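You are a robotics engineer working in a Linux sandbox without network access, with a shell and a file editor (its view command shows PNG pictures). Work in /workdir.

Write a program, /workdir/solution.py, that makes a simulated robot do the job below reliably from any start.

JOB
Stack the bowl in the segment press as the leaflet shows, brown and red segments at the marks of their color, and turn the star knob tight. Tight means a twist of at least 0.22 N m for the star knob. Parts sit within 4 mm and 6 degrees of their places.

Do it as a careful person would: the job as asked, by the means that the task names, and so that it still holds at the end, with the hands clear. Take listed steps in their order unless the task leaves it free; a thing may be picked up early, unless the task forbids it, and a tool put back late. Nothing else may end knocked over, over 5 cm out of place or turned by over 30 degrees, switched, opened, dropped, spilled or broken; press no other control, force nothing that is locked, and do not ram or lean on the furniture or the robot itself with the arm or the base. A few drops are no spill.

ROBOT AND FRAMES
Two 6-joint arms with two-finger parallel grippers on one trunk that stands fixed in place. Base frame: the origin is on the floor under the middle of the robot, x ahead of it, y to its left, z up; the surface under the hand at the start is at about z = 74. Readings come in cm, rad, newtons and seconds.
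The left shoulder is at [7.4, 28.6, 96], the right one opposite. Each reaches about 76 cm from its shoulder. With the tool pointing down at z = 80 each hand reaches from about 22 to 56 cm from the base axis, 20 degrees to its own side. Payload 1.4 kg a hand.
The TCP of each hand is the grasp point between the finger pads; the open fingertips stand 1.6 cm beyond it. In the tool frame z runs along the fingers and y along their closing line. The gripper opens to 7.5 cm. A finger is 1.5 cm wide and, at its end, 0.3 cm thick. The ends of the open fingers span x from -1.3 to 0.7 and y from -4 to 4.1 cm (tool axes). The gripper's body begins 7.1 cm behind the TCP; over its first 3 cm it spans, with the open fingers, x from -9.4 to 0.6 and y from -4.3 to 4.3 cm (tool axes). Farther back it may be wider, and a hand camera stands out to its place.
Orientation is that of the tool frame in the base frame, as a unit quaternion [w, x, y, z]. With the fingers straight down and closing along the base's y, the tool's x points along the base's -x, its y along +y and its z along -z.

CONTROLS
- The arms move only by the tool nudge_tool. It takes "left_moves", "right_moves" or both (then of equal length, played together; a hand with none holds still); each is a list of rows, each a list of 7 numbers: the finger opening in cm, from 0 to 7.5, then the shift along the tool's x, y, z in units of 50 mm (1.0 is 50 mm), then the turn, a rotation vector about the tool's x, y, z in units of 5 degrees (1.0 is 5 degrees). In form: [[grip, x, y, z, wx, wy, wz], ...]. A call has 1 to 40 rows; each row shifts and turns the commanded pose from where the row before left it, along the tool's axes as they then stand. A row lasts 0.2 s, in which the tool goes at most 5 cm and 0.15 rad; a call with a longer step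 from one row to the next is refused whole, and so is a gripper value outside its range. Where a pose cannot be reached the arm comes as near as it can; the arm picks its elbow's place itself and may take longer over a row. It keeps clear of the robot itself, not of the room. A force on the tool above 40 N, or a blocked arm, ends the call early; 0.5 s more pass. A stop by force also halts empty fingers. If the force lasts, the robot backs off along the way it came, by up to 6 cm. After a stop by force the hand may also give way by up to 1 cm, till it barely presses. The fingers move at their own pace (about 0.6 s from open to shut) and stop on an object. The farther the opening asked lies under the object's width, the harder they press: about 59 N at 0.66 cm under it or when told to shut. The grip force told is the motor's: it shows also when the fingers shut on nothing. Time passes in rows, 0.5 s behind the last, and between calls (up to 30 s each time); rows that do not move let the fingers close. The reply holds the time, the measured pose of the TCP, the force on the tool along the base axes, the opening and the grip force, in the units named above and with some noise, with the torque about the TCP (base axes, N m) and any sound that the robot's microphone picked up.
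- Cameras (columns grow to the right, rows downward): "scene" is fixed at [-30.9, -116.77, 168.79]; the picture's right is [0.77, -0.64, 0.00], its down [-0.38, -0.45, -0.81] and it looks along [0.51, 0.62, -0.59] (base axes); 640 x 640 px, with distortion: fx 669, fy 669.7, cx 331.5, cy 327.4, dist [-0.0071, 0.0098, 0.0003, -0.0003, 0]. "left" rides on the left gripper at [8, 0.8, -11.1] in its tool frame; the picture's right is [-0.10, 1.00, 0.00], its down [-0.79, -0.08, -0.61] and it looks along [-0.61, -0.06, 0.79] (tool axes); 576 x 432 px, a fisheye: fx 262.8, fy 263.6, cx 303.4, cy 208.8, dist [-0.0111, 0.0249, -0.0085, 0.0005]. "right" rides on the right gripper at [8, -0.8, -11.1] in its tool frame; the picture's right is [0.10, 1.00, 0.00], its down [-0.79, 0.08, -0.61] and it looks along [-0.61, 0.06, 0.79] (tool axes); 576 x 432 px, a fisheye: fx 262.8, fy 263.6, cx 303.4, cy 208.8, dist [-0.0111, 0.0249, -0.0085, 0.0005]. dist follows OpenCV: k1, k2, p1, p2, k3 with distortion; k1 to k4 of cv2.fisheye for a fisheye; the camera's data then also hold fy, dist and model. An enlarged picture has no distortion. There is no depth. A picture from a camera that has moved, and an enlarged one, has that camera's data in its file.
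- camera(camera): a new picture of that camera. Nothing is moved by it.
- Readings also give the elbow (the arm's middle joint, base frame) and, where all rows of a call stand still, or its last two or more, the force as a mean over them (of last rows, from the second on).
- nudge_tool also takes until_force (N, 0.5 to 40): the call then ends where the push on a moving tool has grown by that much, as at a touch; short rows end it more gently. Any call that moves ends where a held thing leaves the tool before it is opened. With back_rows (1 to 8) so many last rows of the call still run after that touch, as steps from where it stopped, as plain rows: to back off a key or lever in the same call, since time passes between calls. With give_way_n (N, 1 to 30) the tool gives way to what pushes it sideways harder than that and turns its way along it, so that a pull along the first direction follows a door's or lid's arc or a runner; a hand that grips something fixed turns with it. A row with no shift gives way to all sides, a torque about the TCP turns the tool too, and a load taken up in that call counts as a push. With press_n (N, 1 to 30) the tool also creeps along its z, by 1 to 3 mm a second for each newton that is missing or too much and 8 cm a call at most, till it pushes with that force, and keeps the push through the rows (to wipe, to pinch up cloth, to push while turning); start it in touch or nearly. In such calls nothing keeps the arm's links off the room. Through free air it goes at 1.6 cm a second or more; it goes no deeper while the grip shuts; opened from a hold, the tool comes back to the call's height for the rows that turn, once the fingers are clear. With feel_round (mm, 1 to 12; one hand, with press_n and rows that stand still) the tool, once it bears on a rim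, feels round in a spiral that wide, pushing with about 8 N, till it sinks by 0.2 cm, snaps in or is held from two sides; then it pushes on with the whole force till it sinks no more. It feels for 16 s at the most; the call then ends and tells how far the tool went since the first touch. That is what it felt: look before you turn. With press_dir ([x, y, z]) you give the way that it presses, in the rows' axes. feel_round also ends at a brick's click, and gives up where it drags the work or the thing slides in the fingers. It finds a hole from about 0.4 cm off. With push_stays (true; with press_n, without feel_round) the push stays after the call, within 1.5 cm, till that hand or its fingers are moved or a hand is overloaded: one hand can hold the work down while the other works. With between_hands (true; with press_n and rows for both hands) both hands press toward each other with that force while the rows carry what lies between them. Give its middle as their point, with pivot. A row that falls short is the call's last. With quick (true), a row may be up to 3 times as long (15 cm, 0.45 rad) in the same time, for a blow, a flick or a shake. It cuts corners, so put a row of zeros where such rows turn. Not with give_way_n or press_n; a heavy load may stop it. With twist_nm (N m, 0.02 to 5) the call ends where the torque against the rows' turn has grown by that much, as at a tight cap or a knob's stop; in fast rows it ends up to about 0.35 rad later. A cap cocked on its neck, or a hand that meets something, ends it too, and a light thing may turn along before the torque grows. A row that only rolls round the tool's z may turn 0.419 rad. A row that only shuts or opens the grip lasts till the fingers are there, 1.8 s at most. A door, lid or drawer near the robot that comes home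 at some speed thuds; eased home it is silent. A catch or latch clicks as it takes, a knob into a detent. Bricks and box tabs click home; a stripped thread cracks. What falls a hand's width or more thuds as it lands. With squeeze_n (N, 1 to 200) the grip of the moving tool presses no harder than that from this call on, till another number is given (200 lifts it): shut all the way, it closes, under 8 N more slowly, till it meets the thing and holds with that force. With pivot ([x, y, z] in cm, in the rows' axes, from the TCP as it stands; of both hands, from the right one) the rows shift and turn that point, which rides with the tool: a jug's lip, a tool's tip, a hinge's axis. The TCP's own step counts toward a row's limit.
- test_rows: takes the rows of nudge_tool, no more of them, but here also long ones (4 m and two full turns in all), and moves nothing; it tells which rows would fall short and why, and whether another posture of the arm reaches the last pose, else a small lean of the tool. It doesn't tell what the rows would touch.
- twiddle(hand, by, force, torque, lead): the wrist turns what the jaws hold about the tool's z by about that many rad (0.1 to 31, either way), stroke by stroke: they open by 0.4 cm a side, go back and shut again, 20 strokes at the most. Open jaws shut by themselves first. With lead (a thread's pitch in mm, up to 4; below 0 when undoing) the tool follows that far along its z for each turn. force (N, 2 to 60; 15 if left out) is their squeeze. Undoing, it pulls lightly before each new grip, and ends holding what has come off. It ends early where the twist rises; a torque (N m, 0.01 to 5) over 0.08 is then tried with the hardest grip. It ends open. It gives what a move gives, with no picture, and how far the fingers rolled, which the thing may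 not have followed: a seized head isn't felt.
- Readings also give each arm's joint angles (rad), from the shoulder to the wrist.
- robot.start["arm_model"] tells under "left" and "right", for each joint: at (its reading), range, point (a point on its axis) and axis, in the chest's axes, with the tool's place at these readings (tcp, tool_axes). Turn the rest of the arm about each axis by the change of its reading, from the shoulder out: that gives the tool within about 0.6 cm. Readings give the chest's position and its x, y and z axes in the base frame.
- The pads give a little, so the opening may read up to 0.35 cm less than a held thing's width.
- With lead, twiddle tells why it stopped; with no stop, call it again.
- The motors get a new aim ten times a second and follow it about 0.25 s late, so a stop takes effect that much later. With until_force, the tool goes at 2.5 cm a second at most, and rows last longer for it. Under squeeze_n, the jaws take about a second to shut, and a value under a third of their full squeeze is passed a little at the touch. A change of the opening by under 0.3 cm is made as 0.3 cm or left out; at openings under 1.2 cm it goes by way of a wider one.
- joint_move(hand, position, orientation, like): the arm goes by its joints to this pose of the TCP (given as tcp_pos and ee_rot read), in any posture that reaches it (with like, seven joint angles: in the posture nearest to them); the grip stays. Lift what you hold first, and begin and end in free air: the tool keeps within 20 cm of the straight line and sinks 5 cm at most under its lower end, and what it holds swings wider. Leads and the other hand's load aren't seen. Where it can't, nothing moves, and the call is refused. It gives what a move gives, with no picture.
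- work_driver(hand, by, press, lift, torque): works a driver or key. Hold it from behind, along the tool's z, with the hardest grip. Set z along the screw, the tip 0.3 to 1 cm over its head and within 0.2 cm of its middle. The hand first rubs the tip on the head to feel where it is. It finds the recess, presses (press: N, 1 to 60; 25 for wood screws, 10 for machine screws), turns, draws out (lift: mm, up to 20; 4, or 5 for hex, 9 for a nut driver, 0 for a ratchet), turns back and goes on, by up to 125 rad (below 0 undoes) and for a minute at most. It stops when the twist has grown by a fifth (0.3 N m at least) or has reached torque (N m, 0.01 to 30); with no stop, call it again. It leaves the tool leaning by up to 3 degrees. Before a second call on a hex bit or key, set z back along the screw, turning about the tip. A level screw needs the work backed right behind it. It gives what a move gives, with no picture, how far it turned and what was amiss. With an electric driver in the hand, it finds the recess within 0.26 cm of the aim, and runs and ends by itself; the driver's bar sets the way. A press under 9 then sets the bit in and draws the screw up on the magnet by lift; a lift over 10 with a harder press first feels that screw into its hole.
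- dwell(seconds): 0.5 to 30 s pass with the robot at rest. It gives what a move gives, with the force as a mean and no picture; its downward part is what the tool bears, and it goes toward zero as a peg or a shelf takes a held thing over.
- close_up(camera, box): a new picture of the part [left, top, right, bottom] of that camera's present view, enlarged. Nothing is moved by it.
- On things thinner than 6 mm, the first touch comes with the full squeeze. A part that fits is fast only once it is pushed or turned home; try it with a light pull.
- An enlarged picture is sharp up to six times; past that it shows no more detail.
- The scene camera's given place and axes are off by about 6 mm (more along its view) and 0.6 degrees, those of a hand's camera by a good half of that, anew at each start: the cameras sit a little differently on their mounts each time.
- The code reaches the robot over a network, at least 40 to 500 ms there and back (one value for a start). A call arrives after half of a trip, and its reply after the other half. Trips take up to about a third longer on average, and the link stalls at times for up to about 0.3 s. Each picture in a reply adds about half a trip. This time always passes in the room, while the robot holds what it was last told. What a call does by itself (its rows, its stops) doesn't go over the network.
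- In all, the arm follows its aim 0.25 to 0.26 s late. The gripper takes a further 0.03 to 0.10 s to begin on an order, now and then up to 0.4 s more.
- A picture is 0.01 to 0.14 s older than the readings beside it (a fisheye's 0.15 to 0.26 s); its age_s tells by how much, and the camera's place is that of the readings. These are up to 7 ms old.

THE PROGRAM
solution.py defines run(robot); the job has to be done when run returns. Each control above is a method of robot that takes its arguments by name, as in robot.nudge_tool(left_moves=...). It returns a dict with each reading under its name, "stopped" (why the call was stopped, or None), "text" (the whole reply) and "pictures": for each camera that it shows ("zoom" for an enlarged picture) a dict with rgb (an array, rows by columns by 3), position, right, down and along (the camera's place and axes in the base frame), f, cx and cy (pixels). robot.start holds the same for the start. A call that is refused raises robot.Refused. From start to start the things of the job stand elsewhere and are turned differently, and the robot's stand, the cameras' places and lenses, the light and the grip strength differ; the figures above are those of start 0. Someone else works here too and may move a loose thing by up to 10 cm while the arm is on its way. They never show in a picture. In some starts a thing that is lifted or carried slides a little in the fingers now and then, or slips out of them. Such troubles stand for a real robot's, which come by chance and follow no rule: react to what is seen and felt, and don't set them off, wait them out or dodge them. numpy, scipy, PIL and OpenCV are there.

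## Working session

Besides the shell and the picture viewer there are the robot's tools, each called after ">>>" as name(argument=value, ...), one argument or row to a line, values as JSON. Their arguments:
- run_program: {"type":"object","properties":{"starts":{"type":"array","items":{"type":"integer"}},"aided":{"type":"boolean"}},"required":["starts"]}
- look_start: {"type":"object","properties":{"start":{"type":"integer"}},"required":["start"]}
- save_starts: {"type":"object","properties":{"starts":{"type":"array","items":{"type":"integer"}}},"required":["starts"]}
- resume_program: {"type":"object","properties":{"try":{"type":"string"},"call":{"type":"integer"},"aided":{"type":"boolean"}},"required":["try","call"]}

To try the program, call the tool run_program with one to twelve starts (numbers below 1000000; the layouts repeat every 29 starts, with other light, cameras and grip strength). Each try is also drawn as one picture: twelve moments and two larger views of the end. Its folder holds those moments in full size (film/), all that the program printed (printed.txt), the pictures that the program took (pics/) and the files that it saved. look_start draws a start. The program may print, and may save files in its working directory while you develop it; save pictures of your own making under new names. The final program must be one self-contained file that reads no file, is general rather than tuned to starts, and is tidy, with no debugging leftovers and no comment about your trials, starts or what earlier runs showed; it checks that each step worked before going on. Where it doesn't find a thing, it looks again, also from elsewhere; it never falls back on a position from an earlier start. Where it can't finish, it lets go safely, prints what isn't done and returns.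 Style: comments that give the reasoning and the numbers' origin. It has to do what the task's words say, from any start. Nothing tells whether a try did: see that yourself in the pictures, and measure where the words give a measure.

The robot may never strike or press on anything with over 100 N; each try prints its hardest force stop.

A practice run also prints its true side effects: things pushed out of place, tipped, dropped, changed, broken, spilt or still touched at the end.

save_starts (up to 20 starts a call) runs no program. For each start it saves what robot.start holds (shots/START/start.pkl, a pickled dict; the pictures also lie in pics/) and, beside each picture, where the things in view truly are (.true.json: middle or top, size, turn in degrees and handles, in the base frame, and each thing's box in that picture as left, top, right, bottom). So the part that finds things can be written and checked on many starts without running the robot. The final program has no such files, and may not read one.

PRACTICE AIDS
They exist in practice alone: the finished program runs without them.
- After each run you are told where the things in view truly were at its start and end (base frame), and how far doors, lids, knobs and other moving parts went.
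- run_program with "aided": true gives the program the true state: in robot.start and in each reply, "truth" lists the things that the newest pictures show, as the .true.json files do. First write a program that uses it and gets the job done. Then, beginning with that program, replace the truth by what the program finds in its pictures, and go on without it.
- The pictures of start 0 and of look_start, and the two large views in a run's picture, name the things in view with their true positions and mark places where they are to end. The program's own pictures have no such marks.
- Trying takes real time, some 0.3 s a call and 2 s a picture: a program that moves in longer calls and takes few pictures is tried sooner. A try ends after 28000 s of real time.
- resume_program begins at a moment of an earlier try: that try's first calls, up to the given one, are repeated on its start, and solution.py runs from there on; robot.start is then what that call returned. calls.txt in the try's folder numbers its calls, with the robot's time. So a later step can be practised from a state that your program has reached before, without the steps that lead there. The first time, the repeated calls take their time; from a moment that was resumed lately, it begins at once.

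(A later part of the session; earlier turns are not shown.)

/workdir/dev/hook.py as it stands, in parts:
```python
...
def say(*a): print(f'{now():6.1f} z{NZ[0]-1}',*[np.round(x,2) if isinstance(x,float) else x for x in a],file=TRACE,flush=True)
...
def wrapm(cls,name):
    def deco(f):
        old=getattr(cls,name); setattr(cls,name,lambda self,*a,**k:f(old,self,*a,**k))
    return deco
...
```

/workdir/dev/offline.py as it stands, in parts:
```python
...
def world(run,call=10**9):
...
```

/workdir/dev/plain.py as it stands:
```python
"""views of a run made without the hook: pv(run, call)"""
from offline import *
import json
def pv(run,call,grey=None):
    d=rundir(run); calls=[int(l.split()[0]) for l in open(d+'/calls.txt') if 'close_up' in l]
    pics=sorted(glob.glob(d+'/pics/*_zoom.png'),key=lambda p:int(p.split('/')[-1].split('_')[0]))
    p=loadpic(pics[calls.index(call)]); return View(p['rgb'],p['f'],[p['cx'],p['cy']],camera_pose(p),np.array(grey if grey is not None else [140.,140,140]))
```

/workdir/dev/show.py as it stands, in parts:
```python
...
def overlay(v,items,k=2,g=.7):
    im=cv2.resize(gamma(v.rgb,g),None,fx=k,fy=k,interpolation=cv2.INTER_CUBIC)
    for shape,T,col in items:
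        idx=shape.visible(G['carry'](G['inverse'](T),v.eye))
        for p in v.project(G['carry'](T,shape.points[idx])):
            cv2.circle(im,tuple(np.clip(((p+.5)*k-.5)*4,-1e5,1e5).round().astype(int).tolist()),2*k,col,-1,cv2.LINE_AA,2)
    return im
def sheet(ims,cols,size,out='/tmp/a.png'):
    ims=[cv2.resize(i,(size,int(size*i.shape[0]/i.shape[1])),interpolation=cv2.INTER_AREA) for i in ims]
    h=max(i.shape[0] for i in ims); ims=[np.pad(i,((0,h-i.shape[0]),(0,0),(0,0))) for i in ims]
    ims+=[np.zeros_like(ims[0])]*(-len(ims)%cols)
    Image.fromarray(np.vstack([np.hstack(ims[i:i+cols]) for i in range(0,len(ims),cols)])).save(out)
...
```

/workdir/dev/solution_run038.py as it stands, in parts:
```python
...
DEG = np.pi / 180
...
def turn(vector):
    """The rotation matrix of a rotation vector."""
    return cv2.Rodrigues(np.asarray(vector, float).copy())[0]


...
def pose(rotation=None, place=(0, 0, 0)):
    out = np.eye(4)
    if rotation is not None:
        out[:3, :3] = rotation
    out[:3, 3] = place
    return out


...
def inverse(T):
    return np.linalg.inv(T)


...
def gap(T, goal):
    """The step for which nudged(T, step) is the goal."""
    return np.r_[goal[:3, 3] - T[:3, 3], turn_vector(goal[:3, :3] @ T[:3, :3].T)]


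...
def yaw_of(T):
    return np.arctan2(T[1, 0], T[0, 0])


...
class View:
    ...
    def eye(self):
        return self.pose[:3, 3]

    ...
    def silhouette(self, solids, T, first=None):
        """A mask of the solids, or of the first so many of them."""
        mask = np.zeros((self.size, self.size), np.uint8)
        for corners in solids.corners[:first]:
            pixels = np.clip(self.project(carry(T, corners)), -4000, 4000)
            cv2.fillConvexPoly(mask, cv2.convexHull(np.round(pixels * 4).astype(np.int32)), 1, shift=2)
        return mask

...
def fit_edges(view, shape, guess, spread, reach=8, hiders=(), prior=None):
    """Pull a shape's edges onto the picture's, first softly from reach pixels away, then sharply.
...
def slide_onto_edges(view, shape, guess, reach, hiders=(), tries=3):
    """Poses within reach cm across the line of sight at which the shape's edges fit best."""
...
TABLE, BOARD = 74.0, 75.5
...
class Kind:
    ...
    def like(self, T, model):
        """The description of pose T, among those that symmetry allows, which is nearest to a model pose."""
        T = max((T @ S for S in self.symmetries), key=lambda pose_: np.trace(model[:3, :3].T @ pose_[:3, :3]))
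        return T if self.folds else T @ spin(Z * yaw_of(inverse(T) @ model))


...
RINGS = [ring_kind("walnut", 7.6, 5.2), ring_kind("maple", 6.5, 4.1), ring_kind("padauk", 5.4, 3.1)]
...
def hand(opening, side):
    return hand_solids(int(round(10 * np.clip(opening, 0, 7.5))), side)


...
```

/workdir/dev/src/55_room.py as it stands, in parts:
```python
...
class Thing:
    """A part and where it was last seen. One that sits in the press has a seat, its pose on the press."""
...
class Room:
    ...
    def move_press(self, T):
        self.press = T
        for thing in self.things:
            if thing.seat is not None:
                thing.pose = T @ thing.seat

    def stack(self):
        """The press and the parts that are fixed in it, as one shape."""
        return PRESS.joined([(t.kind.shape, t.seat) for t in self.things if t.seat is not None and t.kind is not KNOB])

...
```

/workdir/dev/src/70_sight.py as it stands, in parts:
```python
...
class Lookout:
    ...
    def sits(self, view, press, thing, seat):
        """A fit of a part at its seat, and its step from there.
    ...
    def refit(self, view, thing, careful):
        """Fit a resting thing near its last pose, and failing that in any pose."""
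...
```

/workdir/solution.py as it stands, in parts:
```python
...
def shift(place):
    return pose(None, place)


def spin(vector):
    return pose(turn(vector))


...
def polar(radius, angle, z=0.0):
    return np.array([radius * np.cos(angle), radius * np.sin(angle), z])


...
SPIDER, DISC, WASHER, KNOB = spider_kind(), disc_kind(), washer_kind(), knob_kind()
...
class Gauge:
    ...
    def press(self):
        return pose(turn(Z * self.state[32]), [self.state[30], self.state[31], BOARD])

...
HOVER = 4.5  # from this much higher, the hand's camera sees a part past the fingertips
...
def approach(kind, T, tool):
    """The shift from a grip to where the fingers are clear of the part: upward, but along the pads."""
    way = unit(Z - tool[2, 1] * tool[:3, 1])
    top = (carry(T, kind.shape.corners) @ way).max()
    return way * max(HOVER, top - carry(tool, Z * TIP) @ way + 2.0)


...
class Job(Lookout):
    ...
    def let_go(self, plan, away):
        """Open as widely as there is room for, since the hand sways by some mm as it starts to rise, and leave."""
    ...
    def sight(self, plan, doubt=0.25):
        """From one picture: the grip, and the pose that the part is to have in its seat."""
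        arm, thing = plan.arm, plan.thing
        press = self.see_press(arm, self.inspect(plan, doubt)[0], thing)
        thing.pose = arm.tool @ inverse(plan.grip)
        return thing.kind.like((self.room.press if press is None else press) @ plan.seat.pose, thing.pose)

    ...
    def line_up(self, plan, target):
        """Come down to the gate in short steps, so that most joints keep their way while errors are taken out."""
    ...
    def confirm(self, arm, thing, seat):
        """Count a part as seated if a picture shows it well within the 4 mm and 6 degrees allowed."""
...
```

```bash
cd /workdir/dev; cat > t_326b.py <<'E'
from plain import *
import time
np.set_printoptions(suppress=True,precision=2)
run='38_326'; K=RINGS[1]; ims=[]
v=pv(run,710); grey=np.median(v.rgb[200:400,400:550].reshape(-1,3),0)+4
job=world('36_290'); room=job.room
seats=[s for st in job.steps[:4] for s in st]
room.things=[]
for s in seats:
    t=Thing(s.kind,np.eye(4)); t.seat=s.pose; room.things.append(t)
ring=Thing(K,np.eye(4)); room.things.append(ring)
g=room.ground; g.pose=pose(np.eye(3),[48.7,30,BOARD])
mount=pose(np.array([[-0.10,1.0,0],[-.79,-.08,-.61],[-.61,-.06,.79]]).T,[8,.8,-11.1]); mount[:3,:3]=Rotation.from_matrix(mount[:3,:3]).as_matrix()
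for call,op in ((749,3.7),(752,3.7),(755,0),(757,0),(760,0),(762,0)):
    try: v=pv(run,call,grey)
    except ValueError: continue
    v.blind=cv2.dilate(v.silhouette(hand(op,'left'),v.pose@inverse(mount),9),np.ones((15,15)))
    best=None
    for yaw in (0,90,180,270):
        P=pose(turn(Z*yaw*DEG),[38.7,30,BOARD]); room.move_press(P); st=room.stack()
        hid=[(K.solids,P@job.steps[4][0].pose)]
        for T in slide_onto_edges(v,st,P,3,hid):
            f=fit_edges(v,st,fit_edges(v,st,T,[2,2,2,.1,.1,.1],20,hid).pose,[2,2,2,.1,.1,.1],8,hid)
            if best is None or f.match>best[0].match: best=f,P
    f,P=best; v.pose=P@inverse(f.pose)@v.pose; room.move_press(P); ring.pose=P@job.steps[4][0].pose
    t0=time.time(); fit=job.refit(v,ring,True); s,miss=job.sits(v,P,ring,job.steps[4][0])
    print(call,'press',round(f.match,2),yaw_of(P)/DEG,'refit',round(fit.score,2),round(fit.match,2),gap(ring.pose,K.like(fit.pose,ring.pose))*[10,10,10,57,57,57],'sits',round(s.match,2),miss*[10,10,10,57,57,57],round(time.time()-t0,1))
    ims.append(overlay(v,[(K.shape,fit.pose,(0,255,0))],1))
sheet(ims,3,500)
E
python3 t_326b.py
```

```text
749 press 0.73 90.0 refit 0.81 0.85 [  0.18   0.66   1.97  -0.31  -0.65 -11.36] sits 0.82 [-0.08 -0.72 -2.1   0.18  0.64 10.91] 0.2
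752 press 0.71 90.0 refit 0.82 0.86 [  1.03   0.72  -0.19  -1.26  -0.44 -10.99] sits 0.86 [-1.04 -0.67  0.09  1.32  0.47 10.93] 0.2
755 press 0.56 90.0 refit 0.88 0.88 [  0.93  -0.27   1.55   0.05  -0.11 -10.95] sits 0.89 [-0.93  0.3  -1.62 -0.02 -0.01 10.71] 0.2
757 press 0.55 90.0 refit 0.8 0.74 [  0.93   0.02   1.36  -0.05  -0.14 -11.09] sits 0.93 [-0.9   0.02 -1.36 -0.24  0.37 10.93] 0.2
760 press 0.68 90.0 refit 0.85 0.83 [  0.67  -0.01   1.56   0.05  -0.09 -11.29] sits 0.88 [-0.64 -0.01 -1.67 -0.06 -0.06 11.06] 0.2
```

```bash
cd /workdir/dev
cat > opt_fault.py <<'E'
CAP=3300
_leaflet=leaflet
def leaflet():
    s=_leaflet(); return [s[0]]+s[2:6]+[s[6]]
FAULTED=set()
def _tighten(self,seat): self.tight=True; return True
Job.tighten=_tighten
@wrapm(Job,'sight')
def _(old,self,plan,*a):
    T=old(self,plan,*a); f=getattr(plan,'fault',None)
    return T if f is None else T@f
@wrapm(Job,'insert')
def _(old,self,plan):
    kind=plan.thing.kind; rnd=np.random.default_rng(int(abs(self.room.press[0,3])*1e5)+CALLS[0]); plan.fault=None
    if kind not in FAULTED and (kind in RINGS or kind is SPIDER):
        FAULTED.add(kind); mode=rnd.random()
        if kind is not SPIDER and mode<.3:
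            # let go over the rim, off centre
            way=rnd.uniform(0,6.28); say('FAULT drop',kind.name); arm,seat,thing=plan.arm,plan.seat,plan.thing
            if (arm.tool @ inverse(plan.grip))[2, 2] < 0: plan.grip = spin(X * np.pi) @ plan.grip
            plan.fault=shift(polar(.5,way))@spin(Z*rnd.uniform(-.15,.15))
            target=self.line_up(plan,self.sight(plan,.03)); plan.fault=None; target=self.sight(plan)
            self.let_go(plan, Z * max(HOVER, approach(kind, target, arm.tool)[2])); thing.pose=target; self.confirm(arm,thing,seat); return True
        yaw=rnd.choice([-1,1])*(rnd.uniform(7,15) if kind in RINGS else rnd.uniform(8,35)); say('FAULT yaw',kind.name,yaw)
        plan.fault=spin(Z*yaw*DEG)
    out=old(self,plan); plan.fault=None; return out
E
python3 build.py hook.py opt_fault.py; tail -32 ../solution.py | head -5; python3 -c "import ast;ast.parse(open('/workdir/solution.py').read())"; cat build.py
```

```text
2791 lines
    pickle.dump({k:v for k,v in spy.start.items()},open('start.pkl','wb'))
    try: _run(spy)
    except Exception: say(traceback.format_exc()); print(traceback.format_exc()[-400:])
    save_log(); say('END cpu',time.process_time()-T0,'wall',time.time()-W0)

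"""python3 dev/build.py [extra dev files]: concatenates src/ (+ dev files) into solution.py; lines marked '# dev' are left out of a final build"""
import glob,sys
parts=[open(p).read() for p in sorted(glob.glob('/workdir/dev/src/*.py'))]+[open('/workdir/dev/'+p).read() for p in sys.argv[1:]]
text='\n\n\n'.join(p.strip('\n') for p in parts)+'\n'
if not sys.argv[1:]: text=''.join(l for l in text.splitlines(True) if not l.rstrip().endswith('# dev'))
compile(text,'solution.py','exec'); open('/workdir/solution.py','w').write(text); print(text.count('\n'),'lines')
```

```bash
cd /workdir/dev; sed -i 's/rnd.uniform(7,15)/rnd.uniform(7,13)/' opt_fault.py; python3 build.py hook.py opt_fault.py
```

```text
2791 lines
```

>>> run_program(
  starts=[320,321,322,323,324,326,328,330,305,309],
  aided=true,
)

```text
start 320: the program ran to its end; ended at 942 s after 569 calls; force stops 0; side effects: none; picture: runs/041_start320/film.png
truly, at the start (base frame, cm): segment press middle [38.7, -20.0, 83.3], turned -90.0 degrees; maple segment middle [25.6, -4.8, 75.5], turned -109.0 degrees; walnut segment middle [29.8, 9.7, 76.6], turned 45.0 degrees; maple segment middle [31.5, -0.1, 76.6], turned -91.0 degrees; padauk segment middle [30.0, 15.6, 76.6], turned 150.0 degrees; maple segment middle [37.7, -5.0, 76.6], turned -89.0 degrees; walnut segment middle [35.8, 10.0, 76.6], turned -97.0 degrees; maple segment middle [36.8, 2.9, 76.6], turned 57.0 degrees; padauk segment middle [37.8, 22.7, 76.6], turned -34.0 degrees; maple segment middle [42.9, -7.0, 76.6], turned -34.0 degrees; walnut segment middle [43.9, 8.6, 76.6], turned -87.0 degrees; maple segment middle [42.7, 1.7, 76.6], turned -79.0 degrees; padauk segment middle [43.9, 15.4, 76.6], turned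 -95.0 degrees; centering spider middle [53.7, 3.4, 79.0], turned 149.0 degrees; large walnut ring middle [37.3, -40.0, 76.4], turned -90.0 degrees; middle maple ring middle [43.5, -62.5, 76.4], turned -2.0 degrees
truly, at the end (base frame, cm): segment press middle [38.7, -20.0, 83.3], turned -90.0 degrees; maple segment middle [25.6, -4.8, 75.5], turned -109.0 degrees; walnut segment middle [32.9, -16.7, 79.1], turned 60.0 degrees; maple segment middle [31.5, -0.1, 76.6], turned -91.0 degrees; padauk segment middle [32.9, -23.3, 79.1], turned 120.0 degrees; maple segment middle [37.7, -5.0, 76.6], turned -89.0 degrees; walnut segment middle [38.7, -26.6, 79.1], turned -180.0 degrees; maple segment middle [36.8, 2.9, 76.6], turned 58.0 degrees; padauk segment middle [44.4, -23.4, 79.1], turned -120.0 degrees; maple segment middle [42.9, -7.0, 76.6], turned -33.0 degrees; walnut segment middle [44.5, -16.7, 79.1], turned -60.0 degrees; maple segment middle [42.7, 1.7, 76.6], turned -79.0 degrees; padauk segment middle [38.7, -13.4, 79.1], turned 0.0 degrees; centering spider middle [38.7, -21.2, 82.1], turned -95.0 degrees; large walnut ring middle [38.9, -19.9, 81.1], turned -30.0 degrees; middle maple ring middle [38.8, -20.1, 83.0], turned -90.0 degrees

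start 321: the program ran to its end; ended at 1250 s after 724 calls; force stops 0; side effects: none; picture: runs/041_start321/film.png
truly, at the start (base frame, cm): segment press middle [38.7, -20.0, 83.3], turned -90.0 degrees; maple segment middle [33.0, -6.1, 76.6], turned 160.0 degrees; walnut segment middle [31.5, 8.6, 76.6], turned -88.0 degrees; maple segment middle [24.7, 2.8, 75.2], turned 73.0 degrees; padauk segment middle [35.8, 22.4, 76.6], turned -99.0 degrees; maple segment middle [37.7, -5.0, 76.6], turned -89.0 degrees; walnut segment middle [37.7, 8.6, 76.6], turned -93.0 degrees; maple segment middle [37.7, 1.8, 76.6], turned -86.0 degrees; padauk segment middle [37.7, 15.4, 76.6], turned -90.0 degrees; maple segment middle [44.6, -2.1, 76.6], turned 71.0 degrees; walnut segment middle [45.1, 13.3, 76.6], turned 38.0 degrees; maple segment middle [43.7, 4.1, 76.6], turned -2.0 degrees; padauk segment middle [42.7, 25.8, 75.2], turned 19.0 degrees; centering spider middle [57.1, 3.9, 79.0], turned -107.0 degrees; large walnut ring middle [31.1, -38.7, 76.4], turned 179.0 degrees; middle maple ring middle [44.6, -58.6, 76.4], turned -165.0 degrees
truly, at the end (base frame, cm): segment press middle [38.7, -20.0, 83.3], turned -90.0 degrees; maple segment middle [33.0, -6.1, 76.6], turned 160.0 degrees; walnut segment middle [38.8, -26.6, 79.1], turned 180.0 degrees; maple segment middle [24.7, 2.8, 75.2], turned 73.0 degrees; padauk segment middle [38.7, -13.4, 79.1], turned 0.0 degrees; maple segment middle [37.7, -5.0, 76.6], turned -89.0 degrees; walnut segment middle [44.5, -16.7, 79.1], turned -60.0 degrees; maple segment middle [37.7, 1.8, 76.6], turned -86.0 degrees; padauk segment middle [33.0, -23.3, 79.1], turned 120.0 degrees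; maple segment middle [44.6, -2.1, 76.6], turned 71.0 degrees; walnut segment middle [33.0, -16.7, 79.1], turned 60.0 degrees; maple segment middle [43.7, 4.1, 76.6], turned -2.0 degrees; padauk segment middle [44.5, -23.4, 79.1], turned 60.0 degrees; centering spider middle [37.8, -19.4, 82.1], turned 145.0 degrees; large walnut ring middle [38.9, -20.0, 81.1], turned -90.0 degrees; middle maple ring middle [38.8, -20.0, 83.0], turned 150.0 degrees

start 322: the program ran to its end; ended at 1193 s after 607 calls; force stops 0; side effects: none; picture: runs/041_start322/film.png
truly, at the start (base frame, cm): segment press middle [28.7, -20.0, 83.3], turned -90.0 degrees; maple segment middle [20.7, -3.1, 76.6], turned -65.0 degrees; walnut segment middle [20.0, 13.4, 76.6], turned 50.0 degrees; maple segment middle [20.1, 2.6, 76.6], turned -121.0 degrees; padauk segment middle [23.1, 27.8, 75.1], turned 2.0 degrees; maple segment middle [27.7, -5.0, 76.6], turned -89.0 degrees; walnut segment middle [27.7, 8.6, 76.6], turned -93.0 degrees; maple segment middle [27.7, 1.8, 76.6], turned -86.0 degrees; padauk segment middle [27.7, 15.4, 76.6], turned -90.0 degrees; maple segment middle [34.4, -2.5, 76.6], turned 161.0 degrees; walnut segment middle [33.9, 8.6, 76.6], turned -87.0 degrees; maple segment middle [34.9, 3.5, 76.6], turned 0.0 degrees; padauk segment middle [32.4, 21.5, 76.6], turned -154.0 degrees; centering spider middle [51.6, 4.7, 79.0], turned 138.0 degrees; large walnut ring middle [27.3, -40.0, 76.4], turned -90.0 degrees; middle maple ring middle [35.1, -60.9, 76.4], turned -165.0 degrees
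truly, at the end (base frame, cm): segment press middle [28.7, -20.0, 83.3], turned -90.0 degrees; maple segment middle [20.7, -3.1, 76.6], turned -65.0 degrees; walnut segment middle [22.9, -16.7, 79.1], turned 60.0 degrees; maple segment middle [20.1, 2.6, 76.6], turned -121.0 degrees; padauk segment middle [34.5, -23.4, 79.1], turned 60.0 degrees; maple segment middle [27.7, -5.0, 76.6], turned -89.0 degrees; walnut segment middle [28.7, -26.6, 79.1], turned -180.0 degrees; maple segment middle [27.7, 1.8, 76.6], turned -86.0 degrees; padauk segment middle [28.8, -13.4, 79.1], turned 1.0 degrees; maple segment middle [34.4, -2.5, 76.6], turned 161.0 degrees; walnut segment middle [34.5, -16.7, 79.1], turned -60.0 degrees; maple segment middle [34.9, 3.5, 76.6], turned 0.0 degrees; padauk segment middle [23.0, -23.3, 79.1], turned 120.0 degrees; centering spider middle [28.8, -21.2, 82.1], turned -88.0 degrees; large walnut ring middle [28.9, -19.9, 81.1], turned 0.0 degrees; middle maple ring middle [28.9, -20.0, 83.0], turned 151.0 degrees

start 323: the program ran to its end; ended at 1076 s after 666 calls; force stops 0; side effects: none; picture: runs/041_start323/film.png
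truly, at the start (base frame, cm): segment press middle [38.7, -20.0, 83.3], turned -90.0 degrees; maple segment middle [31.5, -5.0, 76.6], turned -95.0 degrees; walnut segment middle [31.8, 10.2, 76.6], turned -91.0 degrees; maple segment middle [29.8, 0.3, 76.6], turned 38.0 degrees; padauk segment middle [25.8, 16.0, 75.2], turned 92.0 degrees; maple segment middle [37.7, -5.0, 76.6], turned -89.0 degrees; walnut segment middle [37.2, 10.0, 76.6], turned 44.0 degrees; maple segment middle [37.7, 1.8, 76.6], turned -86.0 degrees; padauk segment middle [35.6, 15.3, 76.6], turned 90.0 degrees; maple segment middle [43.9, -5.0, 76.6], turned -94.0 degrees; walnut segment middle [43.7, 10.9, 76.6], turned -95.0 degrees; maple segment middle [43.9, 1.8, 76.6], turned -91.0 degrees; padauk segment middle [45.1, 16.6, 76.6], turned -175.0 degrees; centering spider middle [61.3, -3.2, 79.0], turned -107.0 degrees; large walnut ring middle [37.3, -40.0, 76.4], turned -90.0 degrees; middle maple ring middle [45.0, -55.5, 76.4], turned -90.0 degrees
truly, at the end (base frame, cm): segment press middle [38.7, -20.0, 83.3], turned -90.0 degrees; maple segment middle [31.5, -5.0, 76.6], turned -95.0 degrees; walnut segment middle [38.7, -26.6, 79.1], turned -180.0 degrees; maple segment middle [29.8, 0.3, 76.6], turned 38.0 degrees; padauk segment middle [44.5, -23.3, 79.1], turned -120.0 degrees; maple segment middle [37.7, -5.0, 76.6], turned -89.0 degrees; walnut segment middle [33.0, -16.7, 79.1], turned 60.0 degrees; maple segment middle [37.7, 1.8, 76.6], turned -86.0 degrees; padauk segment middle [38.7, -13.4, 79.1], turned 0.0 degrees; maple segment middle [43.9, -5.0, 76.6], turned -94.0 degrees; walnut segment middle [44.4, -16.6, 79.1], turned -60.0 degrees; maple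 segment middle [49.0, 0.3, 76.6], turned -91.0 degrees; padauk segment middle [33.0, -23.3, 79.1], turned 120.0 degrees; centering spider middle [38.8, -21.2, 82.1], turned -89.0 degrees; large walnut ring middle [38.9, -20.0, 81.1], turned 30.0 degrees; middle maple ring middle [38.8, -19.9, 83.0], turned -150.0 degrees

start 324: the program ran to its end; ended at 984 s after 585 calls; force stops 0; side effects: none; picture: runs/041_start324/film.png
truly, at the start (base frame, cm): segment press middle [36.3, -21.6, 83.3], turned -92.0 degrees; maple segment middle [29.6, -6.4, 76.6], turned -97.0 degrees; walnut segment middle [28.7, 8.1, 76.6], turned 8.0 degrees; maple segment middle [29.8, 0.4, 76.6], turned -94.0 degrees; padauk segment middle [28.3, 16.0, 76.6], turned -160.0 degrees; maple segment middle [35.8, -6.6, 76.6], turned -91.0 degrees; walnut segment middle [36.2, 7.0, 76.6], turned -95.0 degrees; maple segment middle [34.8, -0.7, 76.6], turned -167.0 degrees; padauk segment middle [37.3, 16.1, 76.6], turned 54.0 degrees; maple segment middle [42.0, -6.8, 76.6], turned -96.0 degrees; walnut segment middle [42.4, 6.8, 76.6], turned -89.0 degrees; maple segment middle [40.4, 0.6, 76.6], turned -71.0 degrees; padauk segment middle [43.2, 24.2, 75.2], turned -164.0 degrees; centering spider middle [58.6, -3.4, 79.0], turned -91.0 degrees; large walnut ring middle [34.3, -41.6, 76.4], turned -92.0 degrees; middle maple ring middle [41.6, -57.3, 76.4], turned -92.0 degrees
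truly, at the end (base frame, cm): segment press middle [36.4, -21.6, 83.3], turned -92.0 degrees; maple segment middle [29.6, -6.4, 76.6], turned -97.0 degrees; walnut segment middle [30.7, -18.2, 79.1], turned 59.0 degrees; maple segment middle [29.8, 0.4, 76.6], turned -94.0 degrees; padauk segment middle [30.5, -24.8, 79.1], turned 118.0 degrees; maple segment middle [35.8, -6.6, 76.6], turned -91.0 degrees; walnut segment middle [36.2, -28.3, 79.1], turned 178.0 degrees; maple segment middle [34.8, -0.7, 76.6], turned -167.0 degrees; padauk segment middle [36.5, -15.0, 79.1], turned -2.0 degrees; maple segment middle [42.0, -6.8, 76.6], turned -96.0 degrees; walnut segment middle [42.2, -18.5, 79.1], turned -62.0 degrees; maple segment middle [40.4, 0.6, 76.6], turned -71.0 degrees; padauk segment middle [42.0, -25.2, 79.1], turned -122.0 degrees; centering spider middle [37.4, -21.1, 82.1], turned 29.0 degrees; large walnut ring middle [36.5, -21.6, 81.1], turned -31.0 degrees; middle maple ring middle [36.5, -21.7, 83.0], turned 58.0 degrees

start 326: the program ran to its end; ended at 1467 s after 694 calls; force stops 0; side effects: none; picture: runs/041_start326/film.png
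truly, at the start (base frame, cm): segment press middle [38.7, 30.0, 83.3], turned -90.0 degrees; maple segment middle [31.5, 45.0, 76.6], turned -95.0 degrees; walnut segment middle [31.5, 58.6, 76.6], turned -88.0 degrees; maple segment middle [31.5, 51.8, 76.6], turned -92.0 degrees; padauk segment middle [30.4, 74.1, 76.1], turned -58.0 degrees; maple segment middle [37.7, 45.0, 76.6], turned -89.0 degrees; walnut segment middle [37.7, 58.6, 76.6], turned -93.0 degrees; maple segment middle [37.7, 51.8, 76.6], turned -86.0 degrees; padauk segment middle [38.1, 72.1, 76.6], turned -36.0 degrees; maple segment middle [43.9, 45.0, 76.6], turned -94.0 degrees; walnut segment middle [44.8, 58.1, 76.6], turned 5.0 degrees; maple segment middle [42.1, 51.2, 76.6], turned -102.0 degrees; padauk segment middle [43.1, 75.1, 75.2], turned -151.0 degrees; centering spider middle [62.0, 63.7, 79.0], turned 152.0 degrees; large walnut ring middle [37.3, 10.0, 76.4], turned -90.0 degrees; middle maple ring middle [45.0, -5.5, 76.4], turned -90.0 degrees
truly, at the end (base frame, cm): segment press middle [38.7, 30.0, 83.3], turned -90.0 degrees; maple segment middle [31.5, 45.0, 76.6], turned -95.0 degrees; walnut segment middle [38.8, 23.4, 79.1], turned 180.0 degrees; maple segment middle [31.5, 51.8, 76.6], turned -92.0 degrees; padauk segment middle [33.0, 26.7, 79.1], turned 120.0 degrees; maple segment middle [37.7, 45.0, 76.6], turned -89.0 degrees; walnut segment middle [44.5, 33.3, 79.1], turned -60.0 degrees; maple segment middle [37.7, 51.8, 76.6], turned -86.0 degrees; padauk segment middle [44.5, 26.7, 79.1], turned -120.0 degrees; maple segment middle [43.9, 45.0, 76.6], turned -94.0 degrees; walnut segment middle [33.0, 33.4, 79.1], turned 60.0 degrees; maple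 segment middle [42.1, 51.2, 76.6], turned -102.0 degrees; padauk segment middle [38.7, 36.7, 79.1], turned 0.0 degrees; centering spider middle [38.8, 28.9, 82.1], turned -91.0 degrees; large walnut ring middle [38.8, 30.0, 81.1], turned 30.0 degrees; middle maple ring middle [38.8, 30.0, 83.0], turned 180.0 degrees
Stopped: dev: too many failures
Not done: 1 x padauk ring not in the press
Not done: 1 x base disc not in the press
Not done: the star knob is not tight

start 328: the program ran to its end; ended at 868 s after 559 calls; force stops 0; side effects: none; picture: runs/041_start328/film.png
truly, at the start (base frame, cm): segment press middle [37.2, 32.6, 83.3], turned -89.0 degrees; maple segment middle [29.6, 47.4, 76.6], turned -94.0 degrees; walnut segment middle [29.3, 61.0, 76.6], turned -87.0 degrees; maple segment middle [29.4, 54.2, 76.6], turned -91.0 degrees; padauk segment middle [31.0, 72.4, 76.6], turned 180.0 degrees; maple segment middle [35.8, 47.5, 76.6], turned -88.0 degrees; walnut segment middle [36.9, 66.3, 76.6], turned 68.0 degrees; maple segment middle [37.3, 58.3, 76.6], turned -93.0 degrees; padauk segment middle [39.7, 73.7, 76.6], turned -3.0 degrees; maple segment middle [42.0, 47.7, 76.6], turned -93.0 degrees; walnut segment middle [41.7, 61.3, 76.6], turned -86.0 degrees; maple segment middle [41.8, 54.5, 76.6], turned -90.0 degrees; padauk segment middle [41.5, 68.1, 76.6], turned -94.0 degrees; centering spider middle [57.2, 59.8, 79.0], turned 7.0 degrees; large walnut ring middle [36.2, 12.5, 76.4], turned -89.0 degrees; middle maple ring middle [44.8, -6.1, 76.4], turned -18.0 degrees
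truly, at the end (base frame, cm): segment press middle [37.2, 32.5, 83.3], turned -89.0 degrees; maple segment middle [29.6, 47.4, 76.6], turned -94.0 degrees; walnut segment middle [37.3, 25.9, 79.1], turned -179.0 degrees; maple segment middle [29.4, 54.2, 76.6], turned -91.0 degrees; padauk segment middle [31.6, 29.2, 79.1], turned 121.0 degrees; maple segment middle [35.8, 47.5, 76.6], turned -88.0 degrees; walnut segment middle [31.3, 35.7, 79.1], turned 61.0 degrees; maple segment middle [37.3, 58.3, 76.6], turned -93.0 degrees; maple segment middle [42.0, 47.7, 76.6], turned -93.0 degrees; walnut segment middle [42.9, 36.0, 79.1], turned -59.0 degrees; maple segment middle [41.8, 54.5, 76.6], turned -90.0 degrees; centering spider middle [38.2, 33.1, 82.1], turned 28.0 degrees; large walnut ring middle [37.3, 32.5, 81.1], turned 62.0 degrees; middle maple ring middle [37.3, 32.6, 83.0], turned -119.0 degrees; small padauk ring middle [37.2, 32.4, 84.9], turned -90.0 degrees; walnut bowl foot middle [37.2, 32.5, 87.4], turned 15.0 degrees

start 330: the program ran to its end; ended at 1007 s after 614 calls; force stops 0; side effects: none; picture: runs/041_start330/film.png
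truly, at the start (base frame, cm): segment press middle [38.7, -20.0, 83.3], turned -90.0 degrees; maple segment middle [33.2, -4.6, 76.6], turned 118.0 degrees; walnut segment middle [30.3, 7.2, 76.6], turned -57.0 degrees; maple segment middle [31.5, 1.8, 76.6], turned -92.0 degrees; padauk segment middle [30.4, 21.7, 76.6], turned -169.0 degrees; maple segment middle [37.7, -5.0, 76.6], turned -89.0 degrees; walnut segment middle [38.9, 9.5, 76.6], turned -116.0 degrees; maple segment middle [39.0, 0.8, 76.6], turned -38.0 degrees; padauk segment middle [35.8, 15.4, 76.6], turned 39.0 degrees; maple segment middle [43.9, -5.0, 76.6], turned -94.0 degrees; walnut segment middle [43.9, 8.6, 76.6], turned -87.0 degrees; maple segment middle [43.9, 1.8, 76.6], turned -91.0 degrees; padauk segment middle [42.9, 18.3, 76.6], turned -171.0 degrees; centering spider middle [63.2, 2.5, 79.0], turned -10.0 degrees; large walnut ring middle [37.3, -40.0, 76.4], turned -90.0 degrees; middle maple ring middle [46.5, -63.7, 76.3], turned -107.0 degrees
truly, at the end (base frame, cm): segment press middle [38.7, -20.0, 83.3], turned -90.0 degrees; maple segment middle [33.2, -4.6, 76.6], turned 118.0 degrees; walnut segment middle [38.8, -26.6, 79.1], turned 180.0 degrees; maple segment middle [31.5, 1.8, 76.6], turned -92.0 degrees; padauk segment middle [44.4, -23.3, 79.1], turned -121.0 degrees; maple segment middle [37.7, -5.0, 76.6], turned -89.0 degrees; walnut segment middle [44.5, -16.7, 79.1], turned -60.0 degrees; maple segment middle [39.0, 0.8, 76.6], turned -38.0 degrees; padauk segment middle [38.7, -13.4, 79.1], turned 0.0 degrees; maple segment middle [43.9, -5.0, 76.6], turned -94.0 degrees; walnut segment middle [33.0, -16.7, 79.1], turned 61.0 degrees; maple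 segment middle [43.9, 1.8, 76.6], turned -91.0 degrees; padauk segment middle [32.9, -23.3, 79.1], turned 120.0 degrees; centering spider middle [38.7, -21.1, 82.1], turned -95.0 degrees; large walnut ring middle [38.8, -19.9, 81.1], turned 59.0 degrees; middle maple ring middle [38.8, -20.1, 83.0], turned 150.0 degrees

start 305: the program ran to its end; ended at 943 s after 559 calls; force stops 0; side effects: none; picture: runs/041_start305/film.png
truly, at the start (base frame, cm): segment press middle [38.7, 30.0, 83.3], turned -90.0 degrees; maple segment middle [31.5, 45.0, 76.6], turned -95.0 degrees; walnut segment middle [31.5, 58.6, 76.6], turned -88.0 degrees; maple segment middle [31.5, 51.8, 76.6], turned -92.0 degrees; padauk segment middle [29.1, 66.6, 76.6], turned -14.0 degrees; maple segment middle [37.7, 45.0, 76.6], turned -89.0 degrees; walnut segment middle [37.7, 58.6, 76.6], turned -93.0 degrees; maple segment middle [37.7, 51.8, 76.6], turned -86.0 degrees; padauk segment middle [39.0, 71.1, 76.6], turned 123.0 degrees; maple segment middle [45.5, 43.1, 76.6], turned 6.0 degrees; walnut segment middle [42.3, 60.2, 76.6], turned -9.0 degrees; maple segment middle [43.6, 55.0, 76.6], turned -11.0 degrees; padauk segment middle [46.4, 76.9, 75.2], turned 12.0 degrees; centering spider middle [56.7, 61.0, 79.0], turned -138.0 degrees; large walnut ring middle [37.3, 10.0, 76.4], turned -90.0 degrees; middle maple ring middle [45.0, -5.5, 76.4], turned -90.0 degrees
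truly, at the end (base frame, cm): segment press middle [38.7, 30.0, 83.3], turned -90.0 degrees; maple segment middle [31.5, 45.0, 76.6], turned -95.0 degrees; walnut segment middle [38.6, 23.3, 79.1], turned 180.0 degrees; maple segment middle [31.5, 51.8, 76.6], turned -92.0 degrees; padauk segment middle [38.8, 36.6, 79.1], turned 0.0 degrees; maple segment middle [37.7, 45.0, 76.6], turned -89.0 degrees; walnut segment middle [44.5, 33.2, 79.1], turned -60.0 degrees; maple segment middle [37.7, 51.8, 76.6], turned -86.0 degrees; padauk segment middle [33.0, 26.7, 79.1], turned 119.0 degrees; maple segment middle [45.5, 43.1, 76.6], turned 6.0 degrees; walnut segment middle [32.9, 33.3, 79.1], turned 60.0 degrees; maple segment middle [43.6, 55.0, 76.6], turned -11.0 degrees; padauk segment middle [44.4, 26.6, 79.1], turned -119.0 degrees; large walnut ring middle [38.6, 30.0, 81.1], turned -1.0 degrees; middle maple ring middle [38.7, 29.8, 83.0], turned -149.0 degrees; small padauk ring middle [38.6, 30.0, 84.9], turned -119.0 degrees

start 309: the program ran to its end; ended at 949 s after 589 calls; force stops 0; side effects: none; picture: runs/041_start309/film.png
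truly, at the start (base frame, cm): segment press middle [37.0, 29.4, 83.3], turned -89.0 degrees; maple segment middle [29.6, 44.3, 76.6], turned -94.0 degrees; walnut segment middle [29.1, 59.4, 76.6], turned 167.0 degrees; maple segment middle [29.5, 51.1, 76.6], turned -91.0 degrees; padauk segment middle [29.3, 64.7, 76.6], turned -84.0 degrees; maple segment middle [35.8, 44.4, 76.6], turned -88.0 degrees; walnut segment middle [35.6, 58.0, 76.6], turned -92.0 degrees; maple segment middle [34.2, 53.5, 76.6], turned -174.0 degrees; padauk segment middle [35.5, 64.8, 76.6], turned -89.0 degrees; maple segment middle [42.0, 44.5, 76.6], turned -93.0 degrees; walnut segment middle [43.8, 58.5, 76.6], turned 126.0 degrees; maple segment middle [41.9, 51.3, 76.6], turned -90.0 degrees; padauk segment middle [36.7, 75.8, 75.2], turned -3.0 degrees; centering spider middle [56.6, 47.6, 79.0], turned -29.0 degrees; large walnut ring middle [40.0, 7.1, 76.4], turned -91.0 degrees; middle maple ring middle [42.9, -13.4, 76.4], turned 10.0 degrees
truly, at the end (base frame, cm): segment press middle [37.1, 29.4, 83.3], turned -89.0 degrees; maple segment middle [29.6, 44.3, 76.6], turned -94.0 degrees; walnut segment middle [42.8, 32.8, 79.1], turned -59.0 degrees; maple segment middle [29.5, 51.1, 76.6], turned -91.0 degrees; padauk segment middle [31.3, 26.0, 79.1], turned 121.0 degrees; maple segment middle [35.8, 44.4, 76.6], turned -88.0 degrees; walnut segment middle [37.2, 22.8, 79.1], turned -179.0 degrees; maple segment middle [34.2, 53.5, 76.6], turned -174.0 degrees; padauk segment middle [42.8, 26.1, 79.1], turned -119.0 degrees; maple segment middle [42.0, 44.5, 76.6], turned -93.0 degrees; walnut segment middle [31.3, 32.6, 79.1], turned 61.0 degrees; maple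 segment middle [41.9, 51.3, 76.6], turned -90.0 degrees; padauk segment middle [37.0, 36.0, 79.1], turned 1.0 degrees; centering spider middle [36.9, 28.2, 82.1], turned -95.0 degrees; large walnut ring middle [37.1, 29.4, 81.1], turned -28.0 degrees; middle maple ring middle [37.1, 29.4, 83.0], turned -119.0 degrees
```

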